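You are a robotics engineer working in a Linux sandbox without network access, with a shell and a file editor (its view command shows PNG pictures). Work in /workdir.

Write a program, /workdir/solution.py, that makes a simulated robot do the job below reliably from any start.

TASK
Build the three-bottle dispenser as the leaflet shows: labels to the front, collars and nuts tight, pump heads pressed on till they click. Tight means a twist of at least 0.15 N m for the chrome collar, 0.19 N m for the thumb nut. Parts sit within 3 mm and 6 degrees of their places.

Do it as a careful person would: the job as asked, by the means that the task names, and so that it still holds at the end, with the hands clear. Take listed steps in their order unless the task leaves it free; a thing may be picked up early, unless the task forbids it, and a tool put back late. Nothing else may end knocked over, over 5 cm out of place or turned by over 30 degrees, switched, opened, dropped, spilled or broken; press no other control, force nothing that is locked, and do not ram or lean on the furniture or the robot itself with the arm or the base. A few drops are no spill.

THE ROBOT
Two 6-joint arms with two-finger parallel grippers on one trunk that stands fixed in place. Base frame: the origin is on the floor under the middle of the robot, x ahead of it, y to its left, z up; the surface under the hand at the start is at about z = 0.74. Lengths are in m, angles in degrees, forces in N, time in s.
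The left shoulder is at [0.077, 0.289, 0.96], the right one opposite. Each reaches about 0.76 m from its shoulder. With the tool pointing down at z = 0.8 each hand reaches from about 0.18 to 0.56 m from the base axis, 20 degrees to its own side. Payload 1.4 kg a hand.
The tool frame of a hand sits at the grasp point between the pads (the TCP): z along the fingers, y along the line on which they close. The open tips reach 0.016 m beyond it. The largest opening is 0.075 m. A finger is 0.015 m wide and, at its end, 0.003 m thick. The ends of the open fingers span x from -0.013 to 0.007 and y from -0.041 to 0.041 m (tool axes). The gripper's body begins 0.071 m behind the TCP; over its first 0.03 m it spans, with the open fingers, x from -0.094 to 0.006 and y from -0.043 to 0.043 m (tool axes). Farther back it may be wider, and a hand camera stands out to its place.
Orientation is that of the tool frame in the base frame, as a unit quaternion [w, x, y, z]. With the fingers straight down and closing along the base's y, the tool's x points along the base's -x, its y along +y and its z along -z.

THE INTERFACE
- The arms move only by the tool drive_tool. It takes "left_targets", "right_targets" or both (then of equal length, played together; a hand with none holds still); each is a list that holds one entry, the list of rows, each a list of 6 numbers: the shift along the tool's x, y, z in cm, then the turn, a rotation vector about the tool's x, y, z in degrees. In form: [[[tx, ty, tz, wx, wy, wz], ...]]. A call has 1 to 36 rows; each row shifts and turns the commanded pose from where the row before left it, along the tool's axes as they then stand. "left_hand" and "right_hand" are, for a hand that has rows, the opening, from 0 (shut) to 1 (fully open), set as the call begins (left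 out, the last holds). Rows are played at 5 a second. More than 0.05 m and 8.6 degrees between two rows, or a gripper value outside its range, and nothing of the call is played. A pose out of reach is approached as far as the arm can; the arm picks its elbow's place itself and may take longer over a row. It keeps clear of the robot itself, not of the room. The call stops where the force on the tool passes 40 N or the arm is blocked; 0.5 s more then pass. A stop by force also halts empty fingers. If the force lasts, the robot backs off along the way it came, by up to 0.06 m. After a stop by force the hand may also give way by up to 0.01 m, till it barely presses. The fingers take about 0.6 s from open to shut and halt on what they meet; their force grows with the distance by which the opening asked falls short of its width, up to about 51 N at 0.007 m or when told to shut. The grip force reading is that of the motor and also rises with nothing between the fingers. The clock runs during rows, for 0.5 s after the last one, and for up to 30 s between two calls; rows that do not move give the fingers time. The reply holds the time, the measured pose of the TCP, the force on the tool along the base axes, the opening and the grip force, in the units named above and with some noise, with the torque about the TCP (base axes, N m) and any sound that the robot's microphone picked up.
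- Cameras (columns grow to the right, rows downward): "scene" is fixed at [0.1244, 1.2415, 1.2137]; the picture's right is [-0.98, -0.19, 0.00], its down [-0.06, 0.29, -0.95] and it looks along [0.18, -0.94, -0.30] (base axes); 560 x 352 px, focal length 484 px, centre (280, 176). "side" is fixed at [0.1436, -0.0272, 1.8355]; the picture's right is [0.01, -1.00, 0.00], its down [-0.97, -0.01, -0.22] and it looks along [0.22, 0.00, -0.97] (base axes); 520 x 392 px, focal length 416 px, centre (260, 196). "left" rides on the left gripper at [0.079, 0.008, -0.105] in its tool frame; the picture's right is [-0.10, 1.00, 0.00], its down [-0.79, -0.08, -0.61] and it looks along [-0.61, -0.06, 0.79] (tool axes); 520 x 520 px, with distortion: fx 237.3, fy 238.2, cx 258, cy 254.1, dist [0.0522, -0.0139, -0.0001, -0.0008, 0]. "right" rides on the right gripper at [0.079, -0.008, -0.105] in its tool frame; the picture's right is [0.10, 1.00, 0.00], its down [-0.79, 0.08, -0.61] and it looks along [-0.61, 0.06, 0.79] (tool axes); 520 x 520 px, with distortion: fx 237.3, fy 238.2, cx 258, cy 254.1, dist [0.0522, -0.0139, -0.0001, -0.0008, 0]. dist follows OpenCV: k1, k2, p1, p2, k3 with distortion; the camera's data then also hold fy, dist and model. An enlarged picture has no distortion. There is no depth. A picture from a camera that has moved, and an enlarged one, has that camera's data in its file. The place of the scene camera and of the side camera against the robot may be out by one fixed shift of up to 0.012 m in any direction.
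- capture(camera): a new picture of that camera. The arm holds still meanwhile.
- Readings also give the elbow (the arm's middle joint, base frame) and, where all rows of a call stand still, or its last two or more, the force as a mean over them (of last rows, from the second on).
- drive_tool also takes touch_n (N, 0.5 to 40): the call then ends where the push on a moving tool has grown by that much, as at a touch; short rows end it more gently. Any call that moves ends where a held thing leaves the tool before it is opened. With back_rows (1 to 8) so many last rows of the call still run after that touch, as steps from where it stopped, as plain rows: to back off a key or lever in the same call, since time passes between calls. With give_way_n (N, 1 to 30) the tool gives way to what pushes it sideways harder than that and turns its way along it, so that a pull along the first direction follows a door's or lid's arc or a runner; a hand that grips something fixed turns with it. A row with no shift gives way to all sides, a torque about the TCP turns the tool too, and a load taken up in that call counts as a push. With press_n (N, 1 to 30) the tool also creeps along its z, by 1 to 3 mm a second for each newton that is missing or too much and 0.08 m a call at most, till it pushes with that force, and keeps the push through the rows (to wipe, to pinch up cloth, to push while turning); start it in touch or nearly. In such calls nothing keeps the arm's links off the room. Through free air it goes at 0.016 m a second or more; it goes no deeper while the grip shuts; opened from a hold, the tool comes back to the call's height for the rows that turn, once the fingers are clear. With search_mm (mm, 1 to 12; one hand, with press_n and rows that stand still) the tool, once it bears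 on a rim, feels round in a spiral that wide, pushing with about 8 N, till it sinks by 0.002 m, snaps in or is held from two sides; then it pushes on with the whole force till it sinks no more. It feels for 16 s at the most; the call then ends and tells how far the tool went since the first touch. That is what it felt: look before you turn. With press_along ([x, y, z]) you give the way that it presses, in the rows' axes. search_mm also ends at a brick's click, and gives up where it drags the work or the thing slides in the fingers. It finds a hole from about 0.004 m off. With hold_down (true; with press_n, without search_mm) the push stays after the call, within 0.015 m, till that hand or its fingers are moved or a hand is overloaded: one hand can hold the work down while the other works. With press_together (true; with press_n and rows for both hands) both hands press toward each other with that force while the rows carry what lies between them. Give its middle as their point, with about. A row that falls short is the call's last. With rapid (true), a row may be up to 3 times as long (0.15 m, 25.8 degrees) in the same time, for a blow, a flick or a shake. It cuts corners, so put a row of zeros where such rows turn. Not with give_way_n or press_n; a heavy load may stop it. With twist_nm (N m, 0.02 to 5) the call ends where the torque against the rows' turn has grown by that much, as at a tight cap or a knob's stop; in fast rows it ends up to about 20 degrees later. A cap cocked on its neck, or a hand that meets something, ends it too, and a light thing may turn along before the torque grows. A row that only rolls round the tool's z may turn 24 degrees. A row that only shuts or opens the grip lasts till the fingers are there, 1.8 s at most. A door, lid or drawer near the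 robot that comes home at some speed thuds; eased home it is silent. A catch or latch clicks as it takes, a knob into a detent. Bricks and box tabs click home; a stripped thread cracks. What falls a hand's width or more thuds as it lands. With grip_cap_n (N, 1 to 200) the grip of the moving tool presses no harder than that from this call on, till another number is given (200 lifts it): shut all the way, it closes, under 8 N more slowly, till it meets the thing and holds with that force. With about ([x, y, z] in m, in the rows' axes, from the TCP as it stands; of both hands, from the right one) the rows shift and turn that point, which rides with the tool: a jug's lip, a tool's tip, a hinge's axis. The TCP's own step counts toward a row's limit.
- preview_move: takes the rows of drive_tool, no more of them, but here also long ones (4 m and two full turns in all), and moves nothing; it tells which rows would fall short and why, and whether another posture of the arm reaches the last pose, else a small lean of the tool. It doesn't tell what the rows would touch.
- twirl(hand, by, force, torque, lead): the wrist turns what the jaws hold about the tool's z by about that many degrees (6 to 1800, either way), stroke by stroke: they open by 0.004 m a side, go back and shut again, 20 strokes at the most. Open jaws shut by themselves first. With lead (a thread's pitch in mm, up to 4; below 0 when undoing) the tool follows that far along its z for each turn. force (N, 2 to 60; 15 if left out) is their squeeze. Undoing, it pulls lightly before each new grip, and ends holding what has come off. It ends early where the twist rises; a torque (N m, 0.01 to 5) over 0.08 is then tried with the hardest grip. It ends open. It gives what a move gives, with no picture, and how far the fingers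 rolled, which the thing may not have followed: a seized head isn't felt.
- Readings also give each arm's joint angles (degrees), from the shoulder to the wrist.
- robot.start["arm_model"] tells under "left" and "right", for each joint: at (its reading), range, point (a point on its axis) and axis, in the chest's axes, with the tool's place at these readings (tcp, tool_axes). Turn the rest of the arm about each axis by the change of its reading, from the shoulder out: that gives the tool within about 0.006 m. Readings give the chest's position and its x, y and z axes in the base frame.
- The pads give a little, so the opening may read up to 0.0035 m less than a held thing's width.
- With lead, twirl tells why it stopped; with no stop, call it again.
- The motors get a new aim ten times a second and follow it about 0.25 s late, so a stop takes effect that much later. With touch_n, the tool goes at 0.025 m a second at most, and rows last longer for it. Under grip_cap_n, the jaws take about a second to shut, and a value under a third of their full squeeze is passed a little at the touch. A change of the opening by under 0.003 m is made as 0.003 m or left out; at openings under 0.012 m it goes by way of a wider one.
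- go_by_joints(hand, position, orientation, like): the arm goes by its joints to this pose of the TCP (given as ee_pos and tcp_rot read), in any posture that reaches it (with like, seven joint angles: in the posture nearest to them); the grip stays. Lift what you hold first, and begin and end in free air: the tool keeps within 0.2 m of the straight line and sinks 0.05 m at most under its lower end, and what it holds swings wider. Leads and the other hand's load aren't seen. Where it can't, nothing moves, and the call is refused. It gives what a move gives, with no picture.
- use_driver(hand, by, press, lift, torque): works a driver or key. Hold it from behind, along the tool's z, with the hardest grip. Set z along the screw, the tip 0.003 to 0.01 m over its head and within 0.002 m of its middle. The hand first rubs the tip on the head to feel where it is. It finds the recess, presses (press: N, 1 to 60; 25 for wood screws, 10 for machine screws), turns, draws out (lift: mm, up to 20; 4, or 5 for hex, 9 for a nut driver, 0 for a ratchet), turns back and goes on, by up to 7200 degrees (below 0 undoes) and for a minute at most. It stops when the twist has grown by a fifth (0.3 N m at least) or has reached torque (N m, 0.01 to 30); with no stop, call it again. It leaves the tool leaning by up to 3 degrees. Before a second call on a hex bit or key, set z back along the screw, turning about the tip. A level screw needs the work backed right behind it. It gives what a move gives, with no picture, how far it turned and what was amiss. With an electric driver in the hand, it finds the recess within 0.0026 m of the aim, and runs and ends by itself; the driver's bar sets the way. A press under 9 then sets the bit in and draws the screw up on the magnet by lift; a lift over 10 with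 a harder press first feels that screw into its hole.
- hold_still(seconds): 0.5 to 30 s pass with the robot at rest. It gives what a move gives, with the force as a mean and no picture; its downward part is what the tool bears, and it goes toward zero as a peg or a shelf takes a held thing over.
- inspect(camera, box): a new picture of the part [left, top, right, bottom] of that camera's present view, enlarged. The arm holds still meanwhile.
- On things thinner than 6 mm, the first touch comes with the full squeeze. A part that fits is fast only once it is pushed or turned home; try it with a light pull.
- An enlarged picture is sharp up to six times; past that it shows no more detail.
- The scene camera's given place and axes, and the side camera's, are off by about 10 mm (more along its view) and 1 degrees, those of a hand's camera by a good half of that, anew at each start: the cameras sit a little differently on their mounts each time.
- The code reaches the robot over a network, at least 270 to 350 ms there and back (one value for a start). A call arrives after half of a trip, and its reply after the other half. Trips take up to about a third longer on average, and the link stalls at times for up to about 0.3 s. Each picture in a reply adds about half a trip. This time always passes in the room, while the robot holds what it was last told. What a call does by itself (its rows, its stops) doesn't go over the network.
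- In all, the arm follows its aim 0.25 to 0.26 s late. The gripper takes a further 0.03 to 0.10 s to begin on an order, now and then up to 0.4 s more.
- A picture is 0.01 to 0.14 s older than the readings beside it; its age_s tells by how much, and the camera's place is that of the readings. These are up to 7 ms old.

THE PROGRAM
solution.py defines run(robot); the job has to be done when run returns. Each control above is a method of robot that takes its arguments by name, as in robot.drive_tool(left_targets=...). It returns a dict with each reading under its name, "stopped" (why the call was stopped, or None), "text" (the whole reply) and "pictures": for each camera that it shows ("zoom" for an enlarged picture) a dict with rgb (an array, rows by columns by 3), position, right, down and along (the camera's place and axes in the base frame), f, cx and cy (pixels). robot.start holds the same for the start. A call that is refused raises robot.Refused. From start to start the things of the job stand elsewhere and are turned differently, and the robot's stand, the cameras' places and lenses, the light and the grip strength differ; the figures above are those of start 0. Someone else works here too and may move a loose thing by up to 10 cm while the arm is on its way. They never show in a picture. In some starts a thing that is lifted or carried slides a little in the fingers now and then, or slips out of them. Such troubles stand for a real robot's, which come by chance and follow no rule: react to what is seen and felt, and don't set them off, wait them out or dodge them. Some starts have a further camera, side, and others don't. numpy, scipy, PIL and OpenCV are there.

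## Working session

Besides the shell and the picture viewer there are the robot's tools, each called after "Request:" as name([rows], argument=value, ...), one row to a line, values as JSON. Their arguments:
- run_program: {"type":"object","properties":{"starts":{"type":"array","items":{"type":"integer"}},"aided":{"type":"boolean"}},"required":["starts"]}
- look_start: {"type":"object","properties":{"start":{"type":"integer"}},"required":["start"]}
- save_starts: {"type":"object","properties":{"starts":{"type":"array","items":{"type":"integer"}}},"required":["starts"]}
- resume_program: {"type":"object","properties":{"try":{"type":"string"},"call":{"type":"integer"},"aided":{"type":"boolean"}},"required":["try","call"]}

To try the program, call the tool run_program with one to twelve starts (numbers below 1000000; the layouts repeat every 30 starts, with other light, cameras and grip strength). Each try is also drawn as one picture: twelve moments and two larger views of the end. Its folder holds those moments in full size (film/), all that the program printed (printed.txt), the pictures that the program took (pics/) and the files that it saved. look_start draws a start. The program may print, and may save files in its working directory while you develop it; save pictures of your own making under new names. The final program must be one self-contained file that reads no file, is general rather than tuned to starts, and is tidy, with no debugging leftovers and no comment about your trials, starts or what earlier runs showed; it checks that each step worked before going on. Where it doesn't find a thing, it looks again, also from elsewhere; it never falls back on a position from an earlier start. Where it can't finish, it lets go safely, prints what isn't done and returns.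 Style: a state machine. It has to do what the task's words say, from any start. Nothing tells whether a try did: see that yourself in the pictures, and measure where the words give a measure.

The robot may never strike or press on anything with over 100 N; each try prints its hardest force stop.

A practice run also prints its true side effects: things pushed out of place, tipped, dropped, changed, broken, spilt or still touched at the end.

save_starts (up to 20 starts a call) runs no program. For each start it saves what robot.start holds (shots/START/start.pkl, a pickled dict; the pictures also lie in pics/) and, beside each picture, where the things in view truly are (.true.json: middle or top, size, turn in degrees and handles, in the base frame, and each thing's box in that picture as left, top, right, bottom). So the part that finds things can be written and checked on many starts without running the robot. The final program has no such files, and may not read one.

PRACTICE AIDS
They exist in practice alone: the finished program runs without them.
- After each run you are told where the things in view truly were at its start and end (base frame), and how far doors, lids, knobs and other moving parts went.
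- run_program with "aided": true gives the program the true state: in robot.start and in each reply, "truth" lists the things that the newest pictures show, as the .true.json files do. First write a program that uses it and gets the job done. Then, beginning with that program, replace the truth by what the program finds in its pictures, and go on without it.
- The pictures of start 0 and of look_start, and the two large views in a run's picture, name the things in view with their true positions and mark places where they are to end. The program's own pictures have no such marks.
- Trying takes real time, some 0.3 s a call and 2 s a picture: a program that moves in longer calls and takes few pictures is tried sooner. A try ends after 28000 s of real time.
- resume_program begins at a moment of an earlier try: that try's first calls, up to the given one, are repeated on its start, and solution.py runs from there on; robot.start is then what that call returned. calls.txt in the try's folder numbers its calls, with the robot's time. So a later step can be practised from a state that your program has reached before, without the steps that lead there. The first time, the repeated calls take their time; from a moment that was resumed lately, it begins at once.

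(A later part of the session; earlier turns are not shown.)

```bash
cd /workdir && wc -l src/* && ls dev runs | head -150
```

```text
  153 src/10_geometry.py
  179 src/20_shapes.py
  196 src/30_vision.py
  134 src/40_kinematics.py
  133 src/50_arm.py
  257 src/60_world.py
  135 src/65_find.py
  203 src/70_plan.py
  187 src/75_bench.py
  471 src/80_job.py
 2048 total
dev:
cal0.pkl
cal1.pkl
dims.py
ed.py
exp.py
exp_drop.py
exp_full.py
exp_noscrew.py
hook.py
kin0.py
lib.py
sum.py
t1.py
t10.py
t11.py
t12.py
t13.py
t14.py
t15.py
t16.py
t17.py
t18.py
t19.py
t2.py
t20.py
t21.py
t22.py
t23.py
t24.py
t25.py
t26.py
t27.py
t28.py
t29.py
t3.py
t30.py
t31.py
t32.py
t33.py
t34.py
t35.py
t36.py
t4.py
t40.py
t41.py
t42.py
t43.py
t44.py
t45.py
t5.py
t6.py
t7.py
t8.py
t9.py
truth.py
vis0.py

runs:
002_start0
003_start0
004_start0
005_start0
006_start0
007_start1
008_start1
009_start1
010_start1
011_start0
012_start0
013_start0
014_start0
015_start0
016_start2
016_start3
016_start4
016_start5
016_start6
016_start7
017_start2
017_start3
017_start4
017_start5
018_start0
018_start1
018_start3
018_start4
019_start10
019_start11
019_start2
019_start5
019_start6
019_start7
019_start8
019_start9
020_start5
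020_start6
020_start7
020_start8
021_start5
022_start10
022_start11
022_start12
022_start13
022_start6
022_start7
022_start8
022_start9
023_start12
023_start14
023_start6
023_start8
024_start8
025_start1
025_start16
025_start2
025_start6
026_start2
027_start15
027_start17
027_start3
027_start9
```

```bash
cd /workdir && cat src/75_bench.py
```

```text
# ------------------------------------------------------------------ looking and handling

SLIDES = ([np.array([x, 0, z, 0, 0, 0]) * MM for x in range(-24, 25, 6) for z in (0, 6)]
          + [np.array([0, 0, 0, 0, turn, 0]) * DEG for turn in (-30, -20, -10, 10, 20, 30)])


class Bench:
    """What is known of the table, and the looks and moves that keep it up to date.

    The stand, where it was first seen, fixes the frame in which everything else is placed.
    """

    def __init__(self, robot):
        self.arms = [Arm(robot, side) for side in SHOULDERS]
        self.arm = self.arms[0]         # the working arm
        self.deck, self.unseen = Thing(DECK, np.eye(4)), Thing(UNSEEN, np.eye(4))
        self.stand = self.easel = None
        self.furniture = [self.deck, self.unseen]
        self.loose, self.built = [], []
        self.load = None                # the part in the working hand
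        self.held = None                # its pose in the tool's frame
        self.width = 0.0                # and its width between the fingers

    def things(self, *left_out):
        return [thing for thing in self.furniture + self.loose + self.built if thing not in left_out]

    def bodies(self, *left_out):
        """What may be in the way of a look."""
        return [(thing.pose, thing.shape.solids)
                for thing in self.things(self.unseen, self.easel, *left_out)]

    def park(self, arm):
        outward = np.sign(SHOULDERS[arm.side][1])
        rest = pose((0.3, 0.46 * outward, 0.99), hand_axes(0.5 * outward, 0))
        if distance(arm.tool, rest) > 0.02:
            self.arm = arm
            self.travel(rest, FULL_OPENING)

    def use(self, arm):
        """Makes this the working arm, and takes the other out of its way."""
        self.park(next(other for other in self.arms if other is not arm))
        self.arm = arm

    def travel(self, goal, opening=None):
        hand = hand_points(opening or self.arm.opening)
        load = carry(self.held, self.load.kind.points) if self.load else hand[:0]
        way = route(self.arm, lifted(goal, RISE), hand, load, self.things(self.load))
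        self.arm.arrive(goal, way=way, opening=opening)

    def tour(self, target, count, **options):
        """Takes the open hand to one lookout on the target after another."""
        for tool in varied(self.arm, lookouts(self.arm, target, self.things(), **options), count):
            self.travel(tool, FULL_OPENING)
            yield tool

    def look_for_stand(self):
        """Searches the table for the stand. Returns its fit and the colours of its pockets."""
        for x, y in ((0.45, 0), (0.45, 0.15), (0.45, -0.15), (0.33, 0), (0.57, 0)):
            target = np.array([x, y, TABLE])
            for _ in self.tour(target, 3, reach=0.38, pitch=20):
                found = spot_stand(self.arm.look(), target)
                if found:
                    return found
        raise Trouble('the stand is nowhere to be seen')

    def sight_stand(self):
        """Sets the working arm's calibration right by a look at the stand, if it is in sight."""
        arm, view, stand = self.arm, self.arm.look(), self.stand
        self.follow_load()
        trial = arm.calibration.moved_to(arm.joints)
        slopes, view.pose = trial.slopes(stand.pose[:3, 3]), trial.camera(arm.joints)
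        spread = np.linalg.cholesky(slopes @ trial.covariance @ slopes.T)
        fit = Fit(view, STAND, stand.pose, spread, self.bodies(stand))
        if fit.quality < (0.5 if self.built else 0.6) or fit.count < 40:
            return False
        trial.learn(slopes, fit.twist, fit.information)
        arm.calibration = trial
        self.follow_load()
        return True

    def stands_free(self, thing, others):
        """Whether a part can be where it seems: borne by something, and inside of nothing."""
        lowest = thing.points()[:, 2].min() - TABLE
        sunk = sum(other.encloses(thing.points(0.6)).mean() for other in others
                   if other.shape is not RACK or fallen(thing.pose))
        return sunk < 0.3 and lowest > -7 * MM and (
            lowest < thing.kind.foot + 7 * MM or any(other.gap(thing.points()) < 7 * MM for other in others))

    def scan(self, centre, radius):
        return Scan(self.arm.look(centre + circle_points(radius, 0.02)), centre, radius + 0.03, 1.5 * MM)

    def look_over(self, centre):
        """Takes note of the parts that stand round a point of the table as they were laid out."""
        scan = self.scan(centre, 0.14)
        found = [thing for kind in KINDS
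                 for thing in spot_parts(scan, kind, [as_laid_out(kind)], self.bodies(*self.loose))
                 if self.stands_free(thing, self.things(self.unseen, *self.loose))]
        self.loose = apart(self.loose + found)

    def strays(self, scan, kind):
        """The parts of a kind, not known yet, that a scan shows lying in any way."""
        for levels in ([0.003], [0.028, 0.06, 0.092]):
            ways = [as_laid_out(kind)] + [way for level in levels for way in as_dropped(kind, level)]
            found = [thing for thing in spot_parts(scan, kind, ways, self.bodies())
                     if self.stands_free(thing, self.things(self.unseen, self.easel))
                     and not self.easel.encloses(thing.points() - (0.03, 0, 0)).any()]
            if found:
                break
        return found

    def examine(self, stray):
        """Looks at a stray part from close by and from several sides, to see how it lies."""
        kind, centre = stray.kind, carry(stray.pose, stray.kind.middle)
        views, guesses = [], [stray]
        self.furniture.append(stray)
        try:
            for _ in self.tour(centre, 3, reach=0.2 if kind is not PLATE else 0.3):
                views.append(self.arm.look(centre + 1.6 * (stray.corners() - centre)))
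        finally:
            self.furniture.remove(stray)
        for view in views:
            for other in self.loose:        # it may have bumped into these
                if other.gap(stray.points()) < 0.01:
                    self.measure(view, other, 4, 1, 6)
            guesses += self.strays(Scan(view, centre, 0.02, 1.5 * MM), kind)
        for guess in guesses:
            fits = [self.refit(view, guess, 2, 2, 2) for view in views]
            guess.merit = (sum(fit.quality * fit.share for fit in fits)
                           / (sum(fit.share for fit in fits) + 0.2))
        best = max(guesses, key=lambda guess: guess.merit)
        if best.merit > 0.6:
            best.merit = np.inf
            self.loose.append(best)

    def refit(self, view, thing, shift, rise, turn=0.0, tilt=0.0):
        """A part's fit in a picture; it may be off by so many millimetres and degrees."""
        if fallen(thing.pose):
            turn = tilt = max(turn, 2)
        elif not thing.kind.keyed:
            turn = 0
        spread = np.array([shift * MM, shift * MM, rise * MM, tilt * DEG, tilt * DEG, turn * DEG])
        pivot = carry(thing.pose, thing.kind.middle) if fallen(thing.pose) else None
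        return Fit(view, thing.shape, thing.pose, spread, self.bodies(thing), pivot)

    def measure(self, view, thing, *leeway):
        """Corrects a part's pose by a picture. Returns whether the part was made out."""
        fit = self.refit(view, thing, *leeway)
        if fit.quality > 0.6:
            thing.pose = fit.pose
        return fit.quality > 0.6

    def follow_load(self):
        if self.load:
            self.load.pose = self.arm.tool @ self.held

    def holding(self):
        return self.load is not None and self.arm.holds(self.width)

    def check_load(self, *also):
        """Makes sure that the part is in the fingers, and measures how it sits there. Returns
        the picture, which also shows the given points."""
        load = self.load
        if not self.holding():
            raise Trouble('the %s is not in the fingers' % load.kind.name)
        self.follow_load()
        view = self.arm.look(np.vstack([load.corners(), *also]))
        self.follow_load()
        tool, others = self.arm.tool, self.bodies(load)
        spread = np.kron(np.eye(2), tool[:3, :3]) * np.r_[
            np.array([1.5, 0.5, 1.5]) * MM, np.array([4 if load.kind is PLATE else 0.7, 3, 1.5]) * DEG]

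        def fit_after(slide):
            return Fit(view, load.shape, tool @ step(slide) @ self.held, spread, others, carry(tool, PAD))

        fit = fit_after(np.zeros(6))
        if fit.quality < 0.8:
            slid = max(map(fit_after, SLIDES), key=lambda other: other.quality * other.share ** 0.3)
            fit = slid if slid.quality > fit.quality + 0.07 else fit
        if fit.quality > 0.6:
            self.held, load.pose = inverse(tool) @ fit.pose, fit.pose
        return view

    def let_go(self, width):
        """Opens the fingers a little wider than this, and takes the hand straight up."""
        self.load = None
        self.arm.grip(width + 0.01)
        self.arm.move(lifted(self.arm.tool, 0.04), stride=0.01)
```

```bash
cd /workdir && cat src/80_job.py
```

```text
# ------------------------------------------------------------------------- state machine

TIGHT = 0.4             # N m, well over what collars and nuts need and well under what they bear
MOST_TROUBLES = 25
MOST_TRIES = 10         # at any one job


class Job:
    """One part that is to go to one place along the stand."""

    def __init__(self, kind, along, colour=None):
        self.kind, self.along, self.colour = kind, along * MM, colour
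        self.thing, self.tries = None, 0        # the thing is set once the job is done

    def takes(self, thing):
        return thing.kind is self.kind and thing.colour == self.colour

    def __str__(self):
        return '%s at %d mm' % (self.kind.name, round(self.along / MM))


def leaflet(colours):
    """The jobs in their order, for pockets with tags of these colours."""
    steps = ((PUMP, POCKETS), (COLLAR, POCKETS), (PLATE, [0]), (NUT, POSTS), (HEAD, POCKETS))
    return ([Job(BOTTLE, along, colour) for along, colour in zip(POCKETS, colours)]
            + [Job(kind, along) for kind, places in steps for along in places])


class Builder(Bench):
    """Each state is a method that does one step, checks it and returns the next state's name.
    A step that goes wrong raises Trouble, which leads to recover."""

    def __init__(self, robot):
        super().__init__(robot)
        self.robot, self.state, self.troubles = robot, 'find_stand', 0
        self.jobs, self.job, self.plan = leaflet(HUES), None, None
        self.calibrated = []            # the arms that are
        self.lost = None                # where the part that went missing was last known to be
        self.strokes = 0                # how many more the part that is being screwed may take

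    def advance(self):
        try:
            self.state = getattr(self, self.state)()
        except (Trouble, self.robot.Refused) as trouble:
            print('%s: %s' % (self.state, trouble))
            self.troubles += 1
            if self.state in ('give_up', 'finish'):
                self.state = 'finish' if self.state == 'give_up' else None
            else:
                self.state = 'recover' if self.troubles < MOST_TROUBLES else 'give_up'

    def open_jobs(self):
        return [job for job in self.jobs if not job.thing]

    def missing(self):
        """The kinds of which too few loose parts are known."""
        jobs = self.open_jobs()
        return {job.kind for job in jobs if sum(map(job.takes, self.loose))
                < sum(other.kind is job.kind and other.colour == job.colour for other in jobs)}

    def seat(self, job):
        return self.stand.pose @ pose((0, job.along, job.kind.seat))

    def forget(self, thing):
        """Has the next search look for this part anew."""
        self.loose.remove(thing)
        self.lost = pose(carry(thing.pose, thing.kind.middle))

    def aim(self, height):
        """The tool's pose that holds the part at this height over its goal."""
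        return lifted(self.plan.goal, height) @ inverse(self.held)

    # Getting to know the table

    def find_stand(self):
        """Finds the stand with the camera of an arm that is not calibrated yet."""
        self.use(next(arm for arm in self.arms if arm not in self.calibrated))
        fit, colours = self.look_for_stand()
        if self.stand is None:
            self.stand = Thing(STAND, upright((*fit.pose[:2, 3], TABLE), yaw_of(fit.pose)))
            self.easel = Thing(EASEL, self.stand.pose)
            self.furniture += [self.stand, self.easel]
            self.jobs = leaflet(colours)
        centre = pose(self.stand.pose[:3, 3])
        trial = self.arm.calibration.moved_to(self.arm.joints)
        trial.learn(trial.slopes(centre[:3, 3]),
                    twist_of(inverse(centre) @ fit.pose @ inverse(self.stand.pose) @ centre),
                    np.diag(np.repeat([2 * MM, 0.5 * DEG], 3) ** -2))
        self.arm.calibration = trial
        return 'calibrate'

    def calibrate(self):
        """Sights the stand from many postures, and the fingertips against it."""
        arm, views, sightings = self.arm, [], 0
        window = arm.window(carry(arm.tool, FINGERTIP + [(0, -0.05, 0), (0, 0.05, 0)]))
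        for seed in range(3):
            for _ in self.tour(carry(self.stand.pose, UP * 0.03), 7, seed=seed):
                sightings += self.sight_stand()
                views.append(arm.look(window=window))
            if sightings >= 6 and arm.calibration.learn_fingertips(views, arm.opening):
                self.calibrated.append(arm)
                return 'find_stand' if len(self.calibrated) < len(self.arms) else 'survey'
        raise Trouble('the %s arm could not be calibrated' % arm.side)

    def tiles(self, shift=0.0):
        return [carry(self.stand.pose, (x, y + shift, 0))
                for y in (-0.4, -0.2, 0, 0.2, 0.4) for x in (-0.11, 0.08)]

    def survey(self):
        """Looks over the whole table, tile by tile."""
        left, right = (carry(arm.calibration.seat(arm.calibration.values), SHOULDERS[arm.side])
                       for arm in self.arms)
        self.deck.pose = (upright((left + right) / 2, np.arctan2(*(left - right)[1::-1]) - np.pi / 2)
                          @ pose(-(SHOULDERS['left'] + SHOULDERS['right']) / 2))
        for centre in self.tiles():
            self.use(self.arms[int(centre[1] < 0)])
            for _ in self.tour(centre, 1, reach=0.32, pitch=20):
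                self.look_over(centre)
        return 'search'

    def scans(self, rounds):
        """Scans of the table for as long as parts are missing. Each round has its middle, its
        radius and a number of looks."""
        for centre, radius, count in rounds:
            if self.missing():
                self.use(self.arms[int(centre[1] < 0)])
                for _ in self.tour(centre, count, reach=0.18 + 0.8 * radius, pitch=30, seed=self.troubles):
                    yield self.scan(centre, radius)
                    if not self.missing():
                        break

    def search(self):
        """Looks for parts that are missing: near where one was lost, then anywhere."""
        lost, self.lost = self.lost, None
        first = np.r_[(self.stand.pose if lost is None else lost)[:2, 3], TABLE]
        tiles = sorted(self.tiles(0.1) + self.tiles(-0.1), key=lambda tile: np.linalg.norm(tile - first))
        for scan in self.scans([(first, 0.09, 2), (first, 0.17, 3)] + [(tile, 0.15, 2) for tile in tiles]):
            for kind in self.missing():
                for stray in apart(self.strays(scan, kind))[:2]:
                    if kind in self.missing():
                        self.examine(stray)
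        if self.unseen in self.furniture:
            self.furniture.remove(self.unseen)
            self.furniture += [Thing(RACK if thing.kind is PUMP else CRADLE,
                                     pose(thing.pose[:3, 3], self.stand.pose[:3, :3]))
                               for thing in self.loose if thing.kind.foot]
        for thing in self.loose:        # the leaflet cannot be where a part is
            while self.easel.gap(thing.points()) < 0.015:
                self.easel.pose = self.easel.pose @ pose((5 * MM, 0, 0))
        return 'choose'

    def choose(self):
        """Takes up the next job, and plans which hand is to bring which part, and how."""
        self.plan = None
        if not self.open_jobs():
            return 'finish'
        job = self.job = self.open_jobs()[0]
        seat, choice = self.seat(job), list(filter(job.takes, self.loose))
        if not choice or job.tries >= MOST_TRIES:
            return 'give_up'
        choice = ([thing for thing in choice if distance(thing.pose, seat) < 0.02]
                  or [thing for thing in choice if fallen(thing.pose)] or choice)
        thing, off = choice[0], carry(inverse(seat), choice[0].pose[:3, 3])
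        if fallen(thing.pose):
            plans = [plan for arm in self.arms
                     for plan in plans_to_right(arm, thing, seat, self.stand, self.things())]
        elif not thing.label_known:
            return 'read_label'
        elif job.kind.slack and np.hypot(*off[:2]) < 3 * MM and off[2] < job.kind.slack + 2 * MM:
            plans = plans_in_place(self.arms, thing, seat, self.things(thing))
        else:
            plans = plans_to_seat(self.arms, choice, seat, self.stand, self.things())
        job.tries += 1
        plans = [plan for plan in plans if plan.cost < HOPELESS]
        if not plans:
            self.forget(thing)
            raise Trouble('there is no way to bring the %s' % job)
        plan = self.plan = min(plans, key=lambda plan: plan.cost)
        return 'preview' if plan.seated and (job.kind is PLATE or job.tries > 2) else 'approach'

    def read_label(self):
        """Looks at a bottle's sides until the label is seen, or three bare ones."""
        bottle = next(filter(self.job.takes, self.loose))
        self.use(self.arms[int(bottle.pose[1, 3] < 0)])
        bodies, votes, tried = self.bodies(bottle), np.zeros(4), np.zeros(4)
        tools = lookouts(self.arm, carry(bottle.pose, UP * 0.05), self.things(), 0.24, 45)

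        def prospect(tool):
            eye = carry(tool, EYE)
            return sum(np.clip(facing(face, eye) - 0.35, 0, 0.25) / (1 + tries) ** 2
                       * (1 - hidden(eye, carry(face, LABEL[::7]), bodies).mean())
                       for face, vote, tries in zip(faces(bottle.pose), votes, tried) if not vote)

        while tools and tried.sum() < 12:
            tools.sort(key=prospect)
            self.travel(tools.pop(), FULL_OPENING)
            view = self.arm.look(bottle.corners())
            shown = [facing(face, view.pose[:3, 3]) for face in faces(bottle.pose)]
            probe = part(BOTTLE, faces(bottle.pose)[np.argmin(shown)])
            tried += np.array(shown) >= min(max(shown), 0.35)
            self.loose.remove(bottle)
            seen = self.measure(view, probe, 3, 3, 3)
            self.loose.append(bottle)
            if not seen:
                break
            bottle.pose = faces(probe.pose)[-np.argmin(shown)]
            votes += [label_shows(view, face, bottle.colour, bodies) for face in faces(bottle.pose)]
            if np.sum(votes > 0) == 1 or np.sum(votes < 0) == 3:
                bottle.pose, bottle.label_known = faces(bottle.pose)[votes.argmax()], True
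                return 'choose'
        self.forget(bottle)
        raise Trouble('the label of the %s bottle was not found' % bottle.colour)

    # Fetching a part

    def preview(self):
        """Sights the stand from where the hand is going to be, as the part may hide it there."""
        plan = self.plan
        self.use(plan.arm)
        self.travel(lifted(plan.goal, plan.drop + HOVER) @ inverse(plan.thing.pose) @ plan.grasp(),
                    plan.hold.width + SPARE)
        plan.sighted = self.sight_stand()
        return 'approach'

    def approach(self):
        thing = self.plan.thing
        self.use(self.plan.arm)
        self.travel(lifted(self.plan.grasp(), HOVER), self.plan.hold.width + SPARE)
        if not self.measure(self.arm.look(thing.corners()), thing, 3, 3, 4):
            raise Trouble('the %s is not where it was' % thing.kind.name)
        return 'grip'

    def grip(self):
        plan, thing, arm = self.plan, self.plan.thing, self.arm
        arm.arrive(plan.grasp(), HOVER + RISE)
        self.measure(arm.look(thing.corners()), thing, 1.5, 1, 2, thing.kind is PLATE)
        if np.linalg.norm(arm.tool[:3, 3] - plan.grasp()[:3, 3]) > 1.5 * MM:
            arm.arrive(plan.grasp(), HOVER)
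        if flat_on_table(thing.kind, thing.pose):
            arm.press(1, 1)
        arm.grip(0)
        if not arm.holds(plan.hold.width):
            raise Trouble('the fingers missed the %s' % thing.kind.name)
        held = inverse(arm.tool) @ thing.pose
        self.held = pose((0, -carry(held, plan.hold.spot)[1], 0)) @ held
        self.load, self.width, plan.origin = thing, plan.hold.width, thing.pose
        return 'insert' if plan.in_place else 'lift'

    def lift(self):
        self.arm.move(lifted(self.arm.tool, clearance(self.load.kind, self.plan.origin)), stride=0.008)
        self.check_load()
        return 'bring'

    def bring(self):
        self.travel(self.aim(self.plan.drop + 0.006))
        return 'align'

    def align(self):
        """Lines the part up over its goal, and over the part that it goes onto."""
        plan, load, job = self.plan, self.load, self.job
        below = next((other for other in self.jobs if plan.seated and other.along == job.along
                      and other.kind is {PUMP: BOTTLE, COLLAR: PUMP, HEAD: PUMP}.get(job.kind)), None)
        for _ in range(4):
            if plan.seated and load.kind is not PLATE:
                plan.sighted |= self.sight_stand()
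            view = self.check_load(plan.goal[:3, 3] + UP * (plan.drop - 0.021))
            if below:
                below.thing.pose = self.seat(below)
                leeway = (1, 0.3, 1) if plan.sighted else (3, 2, 1)
                plan.sighted |= self.measure(view, below.thing, *leeway)
                plan.goal = pose((*(below.thing.pose - plan.goal)[:2, 3], 0)) @ plan.goal
            if plan.seated and not plan.sighted:
                raise Trouble('the stand is not where it was')
            turn = rotation_vector(inverse(plan.goal) @ load.pose)
            loose = 1 if plan.seated else 4
            if distance(plan.goal, load.pose) < loose * 0.8 * MM and np.abs(turn).max() < loose * DEG:
                break
            self.arm.nudge(self.aim(load.pose[2, 3] - plan.goal[2, 3] - 1 * MM))
        return 'insert'

    # Fitting it

    def insert(self):
        """Lowers the part until it rests. If it catches on the way, the hand feels for the hole,
        and if that fails too, takes the part up a little to line it up anew."""
        arm, plan, load = self.arm, self.plan, self.load
        rest, felt = plan.goal[2, 3] + plan.slack, False
        self.follow_load()
        for _ in range(5):
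            before = load.pose[2, 3]
            arm.press(4, 2 + max(before - rest, 0) / 0.014)
            self.check_load()
            stalled = load.pose[2, 3] > before - 1 * MM
            if load.pose[2, 3] < rest + (8 if stalled and not plan.slack else 1.8) * MM:
                return 'release' if not plan.slack else 'click' if load.kind is HEAD else 'unhand'
            if stalled:
                if felt:
                    break
                felt = True
                arm.press(8, 1, search_mm=3)
                self.follow_load()
        plan.catches += 1
        if plan.catches % 3 == 0:
            raise Trouble('the %s does not go down' % load.kind.name)
        arm.press(1, 1)
        arm.move(lifted(arm.tool, 0.012), stride=0.004)
        return 'align'

    def unhand(self):
        """From here on the part is on its thread, and the hand only turns it."""
        plan, kind = self.plan, self.job.kind
        plan.pitch, plan.middle = plan.hold.leans[plan.row, 0], self.arm.azimuth
        plan.first, plan.last = sweep(self.arm, plan.hold, plan.goal, plan.middle, plan.pitch,
                                      self.things(plan.thing))
        plan.thing.pose = lifted(plan.goal, plan.thing.pose[2, 3] - plan.goal[2, 3])
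        self.strokes = int(1.3 * SCREWED[kind] * 2 * np.pi / (plan.first - plan.last)) + 5
        self.load = None
        return 'screw'

    def swing(self, end, sink=0.0):
        """The postures that take the hand round the part's axis, to this azimuth."""
        arm, plan = self.arm, self.plan
        start = plan.middle + wrap(arm.azimuth - plan.middle)
        place = pose((*plan.goal[:2, 3], plan.thing.pose[2, 3] - sink))
        return [arm.posture(place @ plan.hold.tool(azimuth, plan.pitch))
                for azimuth in np.linspace(start, end, int(abs(end - start) / SWING) + 2)]

    def swing_back(self):
        """Opens the fingers, turns them back, and sees how far down the part is."""
        arm, thing = self.arm, self.plan.thing
        arm.follow([arm.aim] * 2 + self.swing(self.plan.first), self.width + 0.012, rest=1)
        self.measure(arm.look(thing.corners()), thing, 2, 2)
        thing.pose = lifted(self.plan.goal, thing.pose[2, 3] - self.plan.goal[2, 3])

    def screw(self):
        """One stroke, which ends early when the twist rises."""
        arm, kind = self.arm, self.job.kind
        self.strokes -= 1
        if self.strokes < 0:
            raise Trouble('the %s does not get tight' % kind.name)
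        stopped = arm.follow([arm.aim] * 4 + self.swing(self.plan.last, 1.5 * MM), 0, rest=0,
                             grip_cap_n=32, twist_nm=0.2)
        if not arm.holds(self.width):
            raise Trouble('the fingers came off the %s' % kind.name)
        self.swing_back()
        return 'tighten' if stopped else 'screw'

    def tighten(self):
        """Turns on by small steps with the hardest grip, reading the twist at rest after each."""
        arm, plan = self.arm, self.plan
        azimuth = plan.first - 12 * DEG
        arm.follow(self.swing(azimuth))
        idle = arm.torque[2]
        arm.grip(0)
        for azimuth in np.arange(azimuth, plan.last, -5 * DEG)[1:15]:
            arm.follow(self.swing(azimuth)[-1:])
            if arm.holds(self.width) and arm.torque[2] - idle > TIGHT:
                return 'release'
        self.swing_back()
        return 'screw'

    def click(self):
        """Presses a head harder and harder until it snaps on."""
        arm, plan = self.arm, self.plan
        miss = wrap(yaw_of(self.load.pose) - yaw_of(plan.goal))
        if abs(miss) > 2 * DEG:
            arm.move(about(self.load.pose[:3, 3], -UP * miss) @ arm.tool)
        for force in (20, 26, 30):
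            arm.press(force, 2.5)
            snapped = 'snap' in arm.heard
            self.check_load()
            if snapped or self.load.pose[2, 3] < plan.goal[2, 3] + 1 * MM:
                break
        arm.press(1, 2)
        return 'release'

    def release(self):
        plan = self.plan
        self.let_go(self.width)
        if plan.seated or not fallen(plan.origin):
            return 'verify'
        self.plan = None
        self.forget(plan.thing)
        return 'search'

    def verify(self):
        """Looks whether the part sits where it should, if need be from other sides."""
        plan, thing = self.plan, self.plan.thing
        for _ in itertools.chain([None], self.tour(thing.corners().mean(0), 2, reach=0.22)):
            thing.pose = plan.goal
            sighted = not plan.seated or self.sight_stand()
            view = self.arm.look(thing.corners())
            if not self.measure(view, thing, 1.5, 2, 2, 0.5):
                continue
            if not plan.seated:
                return 'choose'
            miss = twist_of(inverse(self.seat(self.job)) @ thing.pose)
            bare = thing.kind is BOTTLE and label_shows(
                view, thing.pose, thing.colour, self.bodies(thing)) < 0
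            if (sighted and not bare and np.hypot(*miss[:2]) < 2.8 * MM and abs(miss[2]) < 2.2 * MM
                    and abs(miss[5]) * thing.kind.keyed < 4 * DEG):
                self.loose.remove(thing)
                self.built.append(thing)
                self.job.thing, thing.pose = thing, self.seat(self.job)
                return 'choose'
        raise Trouble('the %s does not sit right' % thing.kind.name)

    # When something went wrong

    def recover(self):
        """With the part still in hand, tries again or puts it back. Else looks for it anew."""
        arm, plan = self.arm, self.plan
        arm.aim = arm.joints
        if self.holding() and not plan.in_place and plan.setbacks < 3:
            plan.setbacks += 1
            self.follow_load()
            arm.move(lifted(arm.tool, max(plan.goal[2, 3] + plan.drop - self.load.pose[2, 3], 0) + 0.01))
            if plan.setbacks > 1:
                plan.goal, plan.seated = plan.origin, False
            return 'bring'
        self.follow_load()
        tool = plan and plan.grasp()
        self.let_go(plan.hold.width if plan else FULL_OPENING)
        if plan:
            arm.troubled.append(tool)
            self.plan = None
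            self.forget(plan.thing)
        if len(self.calibrated) < len(self.arms):
            return 'find_stand'
        return 'check_stand' if self.job else 'survey'

    def check_stand(self):
        """Follows the stand if it was moved, and looks whether the part is on its seat."""
        job, seat = self.job, self.seat(self.job)
        self.use(min(self.arms, key=lambda arm: distance(seat, pose(SHOULDERS[arm.side]))))
        for _ in self.tour(carry(seat, UP * 0.01), 3, reach=0.25):
            if self.sight_stand():
                break
        else:
            found = self.look_for_stand()[0].pose
            move = upright((*found[:2, 3], TABLE), yaw_of(found)) @ inverse(self.stand.pose)
            for thing in [self.stand, *self.built]:
                thing.pose = move @ thing.pose
            return 'search'
        if self.lost is not None and distance(self.lost, seat) < 0.05:
            thing = part(job.kind, lifted(seat, job.kind.slack), job.colour)
            if self.measure(self.arm.look(thing.corners()), thing, 2, 5, 5, 2):
                thing.merit = np.inf
                self.loose.append(thing)
        return 'search'

    def give_up(self):
        """Sets down what the hand may hold, where it is."""
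        if self.load:
            self.follow_load()
            self.arm.press(3, 2 + (self.load.pose[2, 3] - TABLE) / 0.012)
            self.let_go(self.width)
        return 'finish'

    def finish(self):
        print('Not done: ' + ', '.join(map(str, self.open_jobs())) if self.open_jobs()
              else 'The dispenser is built.')
        for arm in sorted(self.arms, key=lambda arm: arm is not self.arm):
            self.park(arm)
        return None


def run(robot):
    builder = Builder(robot)
    while builder.state:
        builder.advance()
```

```bash
cd /workdir && cat src/10_geometry.py src/20_shapes.py
```

```text
"""Assembles the three-bottle soap dispenser in the leaflet's order.

Each arm first calibrates itself against the dispenser stand with its hand camera. Then a
state machine fetches the parts one by one: bottles, pumps, collars, plate, nuts, heads.
Parts are measured by fitting their outlines to the pictures, before they are gripped,
in the fingers, and again once they are in place.

Lengths are in metres. A pose is a 4 x 4 matrix. A part's frame has its origin in the
middle of its underside, z up, and its label or spout toward -x.
"""
import copy
import itertools

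import cv2
import numpy as np
from scipy import ndimage
from scipy.sparse.csgraph import dijkstra
from scipy.spatial import ConvexHull
from scipy.spatial.transform import Rotation

MM = 0.001
DEG = np.pi / 180
TABLE = 0.74
UP = np.array([0.0, 0.0, 1.0])


# ------------------------------------------------------------------------------ geometry

def rotation(vector):
    return cv2.Rodrigues(np.array(vector, float))[0]


def rotation_vector(matrix):
    return Rotation.from_matrix(matrix[:3, :3]).as_rotvec()


def pose(position=(0, 0, 0), matrix=np.eye(3)):
    result = np.eye(4)
    result[:3, :3], result[:3, 3] = matrix, position
    return result


def inverse(frame):
    return pose(-frame[:3, :3].T @ frame[:3, 3], frame[:3, :3].T)


def carry(frame, points):
    return np.asarray(points) @ frame[:3, :3].T + frame[:3, 3]


def step(twist):
    """The pose made of a shift and a rotation vector."""
    return pose(twist[:3], rotation(twist[3:]))


def twist_of(frame):
    return np.r_[frame[:3, 3], rotation_vector(frame)]


def about(point, vector):
    """The turn by a rotation vector about a point."""
    matrix = rotation(vector)
    return pose(point - matrix @ point, matrix)


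def upright(position, yaw=0.0):
    return pose(position, rotation(UP * yaw))


def lifted(frame, height):
    return pose(UP * height) @ frame


def yaw_of(frame):
    return np.arctan2(frame[1, 0] - frame[0, 1], frame[0, 0] + frame[1, 1])


def tilt_of(frame):
    return np.arccos(np.clip(frame[2, 2], -1, 1))


def wrap(angle):
    return (angle + np.pi) % (2 * np.pi) - np.pi


def distance(a, b):
    """Distance between two poses, seen from above."""
    return np.hypot(*(a[:2, 3] - b[:2, 3]))


def hand_axes(azimuth, pitch, roll=0.0):
    """Tool axes: fingers down, leaning forward by pitch and sideways by roll."""
    down = np.diag([-1.0, 1.0, -1.0])
    return rotation(UP * azimuth) @ rotation([0, -pitch, 0]) @ rotation([roll, 0, 0]) @ down


def line_between(start, end, shift, turn):
    """Poses from start (left out) to end, at most shift and turn apart."""
    vector = rotation_vector(inverse(start) @ end)
    way = end[:3, 3] - start[:3, 3]
    count = int(max(np.linalg.norm(way) / shift, np.linalg.norm(vector) / turn)) + 1
    return [pose(start[:3, 3] + way * share, start[:3, :3] @ rotation(vector * share))
            for share in np.arange(1, count + 1) / count]


def thinned(rows, spacing):
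    """The first of the rows in each cell of a grid."""
    return rows[np.unique(np.round(rows / spacing) + 0.0, axis=0, return_index=True)[1]]


class Solid:
    """A convex body, for lines of sight and for clearances."""

    def __init__(self, corners):
        self.corners = np.array(corners, float)
        hull = ConvexHull(self.corners)
        self.faces, self.triangles = thinned(hull.equations, 1e-5), self.corners[hull.simplices]

    def surface(self, spacing):
        points = list(self.corners)
        for a, b, c in self.triangles:
            count = int(np.linalg.norm([b - a, c - a, c - b], axis=1).max() / spacing) + 1
            points += [a + ((b - a) * i + (c - a) * j) / count
                       for i in range(count + 1) for j in range(count + 1 - i)]
        return thinned(np.array(points), spacing)

    def gap(self, points):
        return (points @ self.faces[:, :3].T + self.faces[:, 3]).max(-1)

    def entry(self, eye, points, margin):
        """The share of the way from the eye to each point that is free of the body."""
        slope = (points - eye) @ self.faces[:, :3].T
        slope[np.abs(slope) < 1e-9] = 1e-9
        cut = (margin - self.faces[:, :3] @ eye - self.faces[:, 3]) / slope
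        enter = np.where(slope < 0, cut, 0).max(1)
        leave = np.where(slope > 0, cut, 1).min(1)
        return np.where(enter < np.minimum(leave, 1), enter, 1)


def box_corners(xs, ys, zs):
    return [(x, y, z) for x in xs for y in ys for z in zs]


def box(xs, ys, zs):
    return Solid(box_corners(xs, ys, zs))


def circle_points(radius, z, centre=(0, 0), count=16):
    angle = (np.arange(count) + 0.5) * 2 * np.pi / count
    return np.c_[centre[0] + radius * np.cos(angle), centre[1] + radius * np.sin(angle),
                 np.full(count, z)]


# -------------------------------------------------------------------------------- shapes

class Shape:
    """The edges and solids of a thing. Its sizes are given in millimetres."""

    def __init__(self, spacing):
        self.spacing = spacing * MM
        self.edges = np.zeros((0, 6))       # points, each with the edge's direction
        self.tubes = []                     # round walls: their outline depends on the eye
        self.solids = []

    def samples(self, start, end):
        length = np.linalg.norm(end - start)
        count = max(2, round(length / self.spacing))
        share = (np.arange(count)[:, None] + 0.5) / count
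        return np.c_[start + share * (end - start), np.tile((end - start) / length, (count, 1))]

    def path(self, *corners):
        corners = np.array(corners) * MM
        self.edges = np.vstack([self.edges] + list(map(self.samples, corners, corners[1:])))
        return self

    def rectangle(self, xs, ys, zs):
        a, b, d, c = box_corners(xs, ys, zs)
        return self.path(a, b, c, d, a)

    def ring(self, radius, z, centre=(0, 0)):
        count = max(12, round(2 * np.pi * radius * MM / self.spacing))
        self.edges = np.vstack([self.edges, np.c_[
            circle_points(radius, z, centre, count) * MM,
            circle_points(1, 0, count=count)[:, [1, 0, 2]] * [-1, 1, 0]]])
        return self

    def block(self, xs, ys, zs):
        self.solids.append(Solid(np.array(box_corners(xs, ys, zs)) * MM))
        return self

    def rounded_block(self, xs, ys, zs, radius):
        inner = np.array(box_corners(*[(a + radius, b - radius) for a, b in (xs, ys, zs)])) * MM
        self.tubes += [(inner[i], inner[i + bit], radius * MM, radius * MM)
                       for i in range(8) for bit in (1, 2, 4) if not i & bit]
        around = np.array([p for p in box_corners(*[(-1, 0, 1)] * 3) if any(p)])
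        around = around / np.linalg.norm(around, axis=1, keepdims=True) * radius * MM
        self.solids.append(Solid((inner[:, None] + around).reshape(-1, 3)))
        return self

    def cone(self, radii, low, high, centre=(0, 0)):
        self.solids.append(Solid(np.vstack([circle_points(radius, z, centre)
                                            for radius, z in zip(radii, (low, high))]) * MM))
        self.tubes.append((np.r_[centre, low] * MM, np.r_[centre, high] * MM,
                           radii[0] * MM, radii[1] * MM))
        return self

    def cylinder(self, radius, low, high, centre=(0, 0)):
        return self.cone((radius, radius), low, high, centre)

    def outline(self, eye):
        """The edge points that the shape itself does not hide from the eye."""
        found = [self.edges]
        for start, end, first, second in self.tubes:
            length = np.linalg.norm(end - start)
            axis = (end - start) / length
            along = (eye - start) @ axis
            toward = eye - start - axis * along
            away = np.linalg.norm(toward) + 1e-9
            ratio = (first + (second - first) * along / length) / away
            for turn in (-1, 1) if abs(ratio) < 1 else ():
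                side = rotation(axis * turn * np.arccos(ratio)) @ toward / away
                found.append(self.samples(start + first * side, end + second * side))
        found = np.vstack(found)
        for solid in self.solids:
            found = found[solid.entry(eye, found[:, :3], -0.1 * MM) == 1]
        return found


POCKETS = (62, 0, -62)
POSTS = (116, -116)


def stand_shape():
    shape = Shape(5).block((-38, 38), (-132, 132), (0, 24))
    for z in (0, 24):
        shape.rectangle((-38, 38), (-132, 132), (z,))
    for x, y, _ in box_corners((-38, 38), (-132, 132), (0,)):
        shape.path((x, y, 0), (x, y, 24))
    for y in POCKETS:
        shape.rectangle((-34.8, -27.8), (y - 23, y + 23), (24,))
        shape.rectangle((-38,), (y - 26, y + 26), (4.7, 18.1))
    for centre in [(0, y) for y in POSTS]:
        shape.cylinder(6.9, 24, 92, centre).ring(6.9, 92, centre)
        shape.cylinder(3.9, 92, 108.5, centre).ring(3.9, 108.5, centre)
    return shape


def bottle_shape():
    shape = Shape(2.5).rounded_block((-22, 22), (-22, 22), (0, 81), 3.6)
    shape.rectangle((-22,), (-18, 18), (26, 72.5)).block((-8, 8), (-8, 8), (81, 97))
    return shape.cylinder(11.9, 86, 96).ring(11.9, 96).ring(7.2, 97.5)


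def pump_shape():
    shape = Shape(1.5).cylinder(2.65, 0.5, 41.7).ring(2.65, 0.5).cone((2.65, 6), 41.7, 47.7)
    shape.cylinder(6, 47.7, 68).cylinder(11.05, 68, 69.5).ring(11.05, 69.5)
    shape.cylinder(7, 69.5, 82).ring(7, 82).cone((7, 6), 82, 83).ring(6, 83)
    return shape.cylinder(4, 83, 97).ring(4, 97).cone((4, 3), 97, 98).ring(3, 98)


def collar_shape():
    return Shape(2).cylinder(15.8, 0, 13.5).ring(15.8, 0).ring(14.9, 15).ring(7.6, 15)


def nut_shape():
    shape = Shape(2).cylinder(7.9, 0, 4.3).ring(7.9, 0).cylinder(12.9, 4.3, 13).ring(12.9, 4.3)
    return shape.ring(12.2, 14).ring(4.35, 14)


def head_shape():
    shape = Shape(1.5).cylinder(10.9, 0, 10.8).ring(10.9, 0)
    shape.cylinder(13, 10.8, 19.45).ring(13, 10.8).ring(13, 19.45)
    shape.cone((13, 11.5), 19.45, 21).ring(11.5, 21)
    return shape.rounded_block((-31.9, -10), (-3.87, 3.87), (13.1, 19.4), 1.7)


def plate_shape():
    shape = Shape(4).block((-25, 25), (-132, 132), (0, 4)).rectangle((-25, 25), (-132, 132), (4,))
    for y in POCKETS:
        shape.ring(18.7, 4, (0, y))
    for y in POSTS:
        shape.ring(4.6, 4, (0, y))
    return shape


STAND = stand_shape()
LABEL = np.mgrid[-22:-21, -13:14:3, 31:69:4].reshape(3, -1).T * MM
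DECK = Shape(5).block((-200, 168), (-445, 445), (800, 864))
UNSEEN = Shape(5).block((165, 900), (-900, 900), (700, 860))    # the table, until it is surveyed
RACK = Shape(5).block((-18, 18), (-25, 25), (-6, 66))       # around one pump
CRADLE = Shape(5).block((-31, 31), (85, 95), (-12, -1)).block((-31, 31), (-95, -85), (-12, -1))
EASEL = Shape(5)                                            # where the leaflet may lean
EASEL.solids.append(Solid(np.array(box_corners((170, 500), (-300, 300), (0,))
                                   + box_corners((330, 500), (-300, 300), (280,))) * MM))


def finger_solids(side):
    """One finger in the tool's frame, with its pad at y = 0."""
    levels = [(16, -5.5, 2.2), (-4, -26, 7), (-40, -66, 22), (-52, -100, 27), (-68, -100, 27)]
    slices = [box_corners((back, 6), (0, side * thick), (z,)) for z, back, thick in levels]
    return [Solid(np.array(a + b) * MM) for a, b in zip(slices, slices[1:])]


FINGERS = {side: finger_solids(side) for side in (-1, 1)}
PALM = box((-0.100, 0.010), (-0.048, 0.048), (-0.092, -0.058))
WRIST = Solid(np.vstack([circle_points(0.033, z, (-0.044, 0), 8) for z in (-0.092, -0.2)]))
CAMERA = box((0.068, 0.104), (-0.026, 0.026), (-0.138, -0.100))
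EYE = np.array([0.079, 0, -0.105])
FINGERTIP = np.array([5.5, 0, 16]) * MM       # the corner that the hand's camera sees as the tip
GREY_PATCH = np.mgrid[-20:-19, -24:25:2, -105:-85:2].reshape(3, -1).T * MM      # on the palm
HAND_TINT = np.array([0.975, 1, 1.03])
FULL_OPENING = 0.075


def hand_solids(tool, opening):
    """The fingers and the palm, as a list of (pose, solids)."""
    return [(tool, [PALM])] + [(tool @ pose((0, side * opening / 2, 0)), FINGERS[side])
                               for side in (-1, 1)]


FINGER_POINTS = {side: np.vstack([solid.surface(spacing * MM) for solid, spacing
                                  in zip(FINGERS[side], (4, 8, 14, 14))]) for side in (-1, 1)}
BODY_POINTS = np.vstack([solid.surface(16 * MM) for solid in (PALM, WRIST, CAMERA)])


def hand_points(opening):
    """Points all over the hand, in the tool's frame."""
    return np.vstack([BODY_POINTS] + [FINGER_POINTS[side] + (0, side * opening / 2, 0)
                                      for side in (-1, 1)])


OPEN_HAND = hand_points(FULL_OPENING)
```

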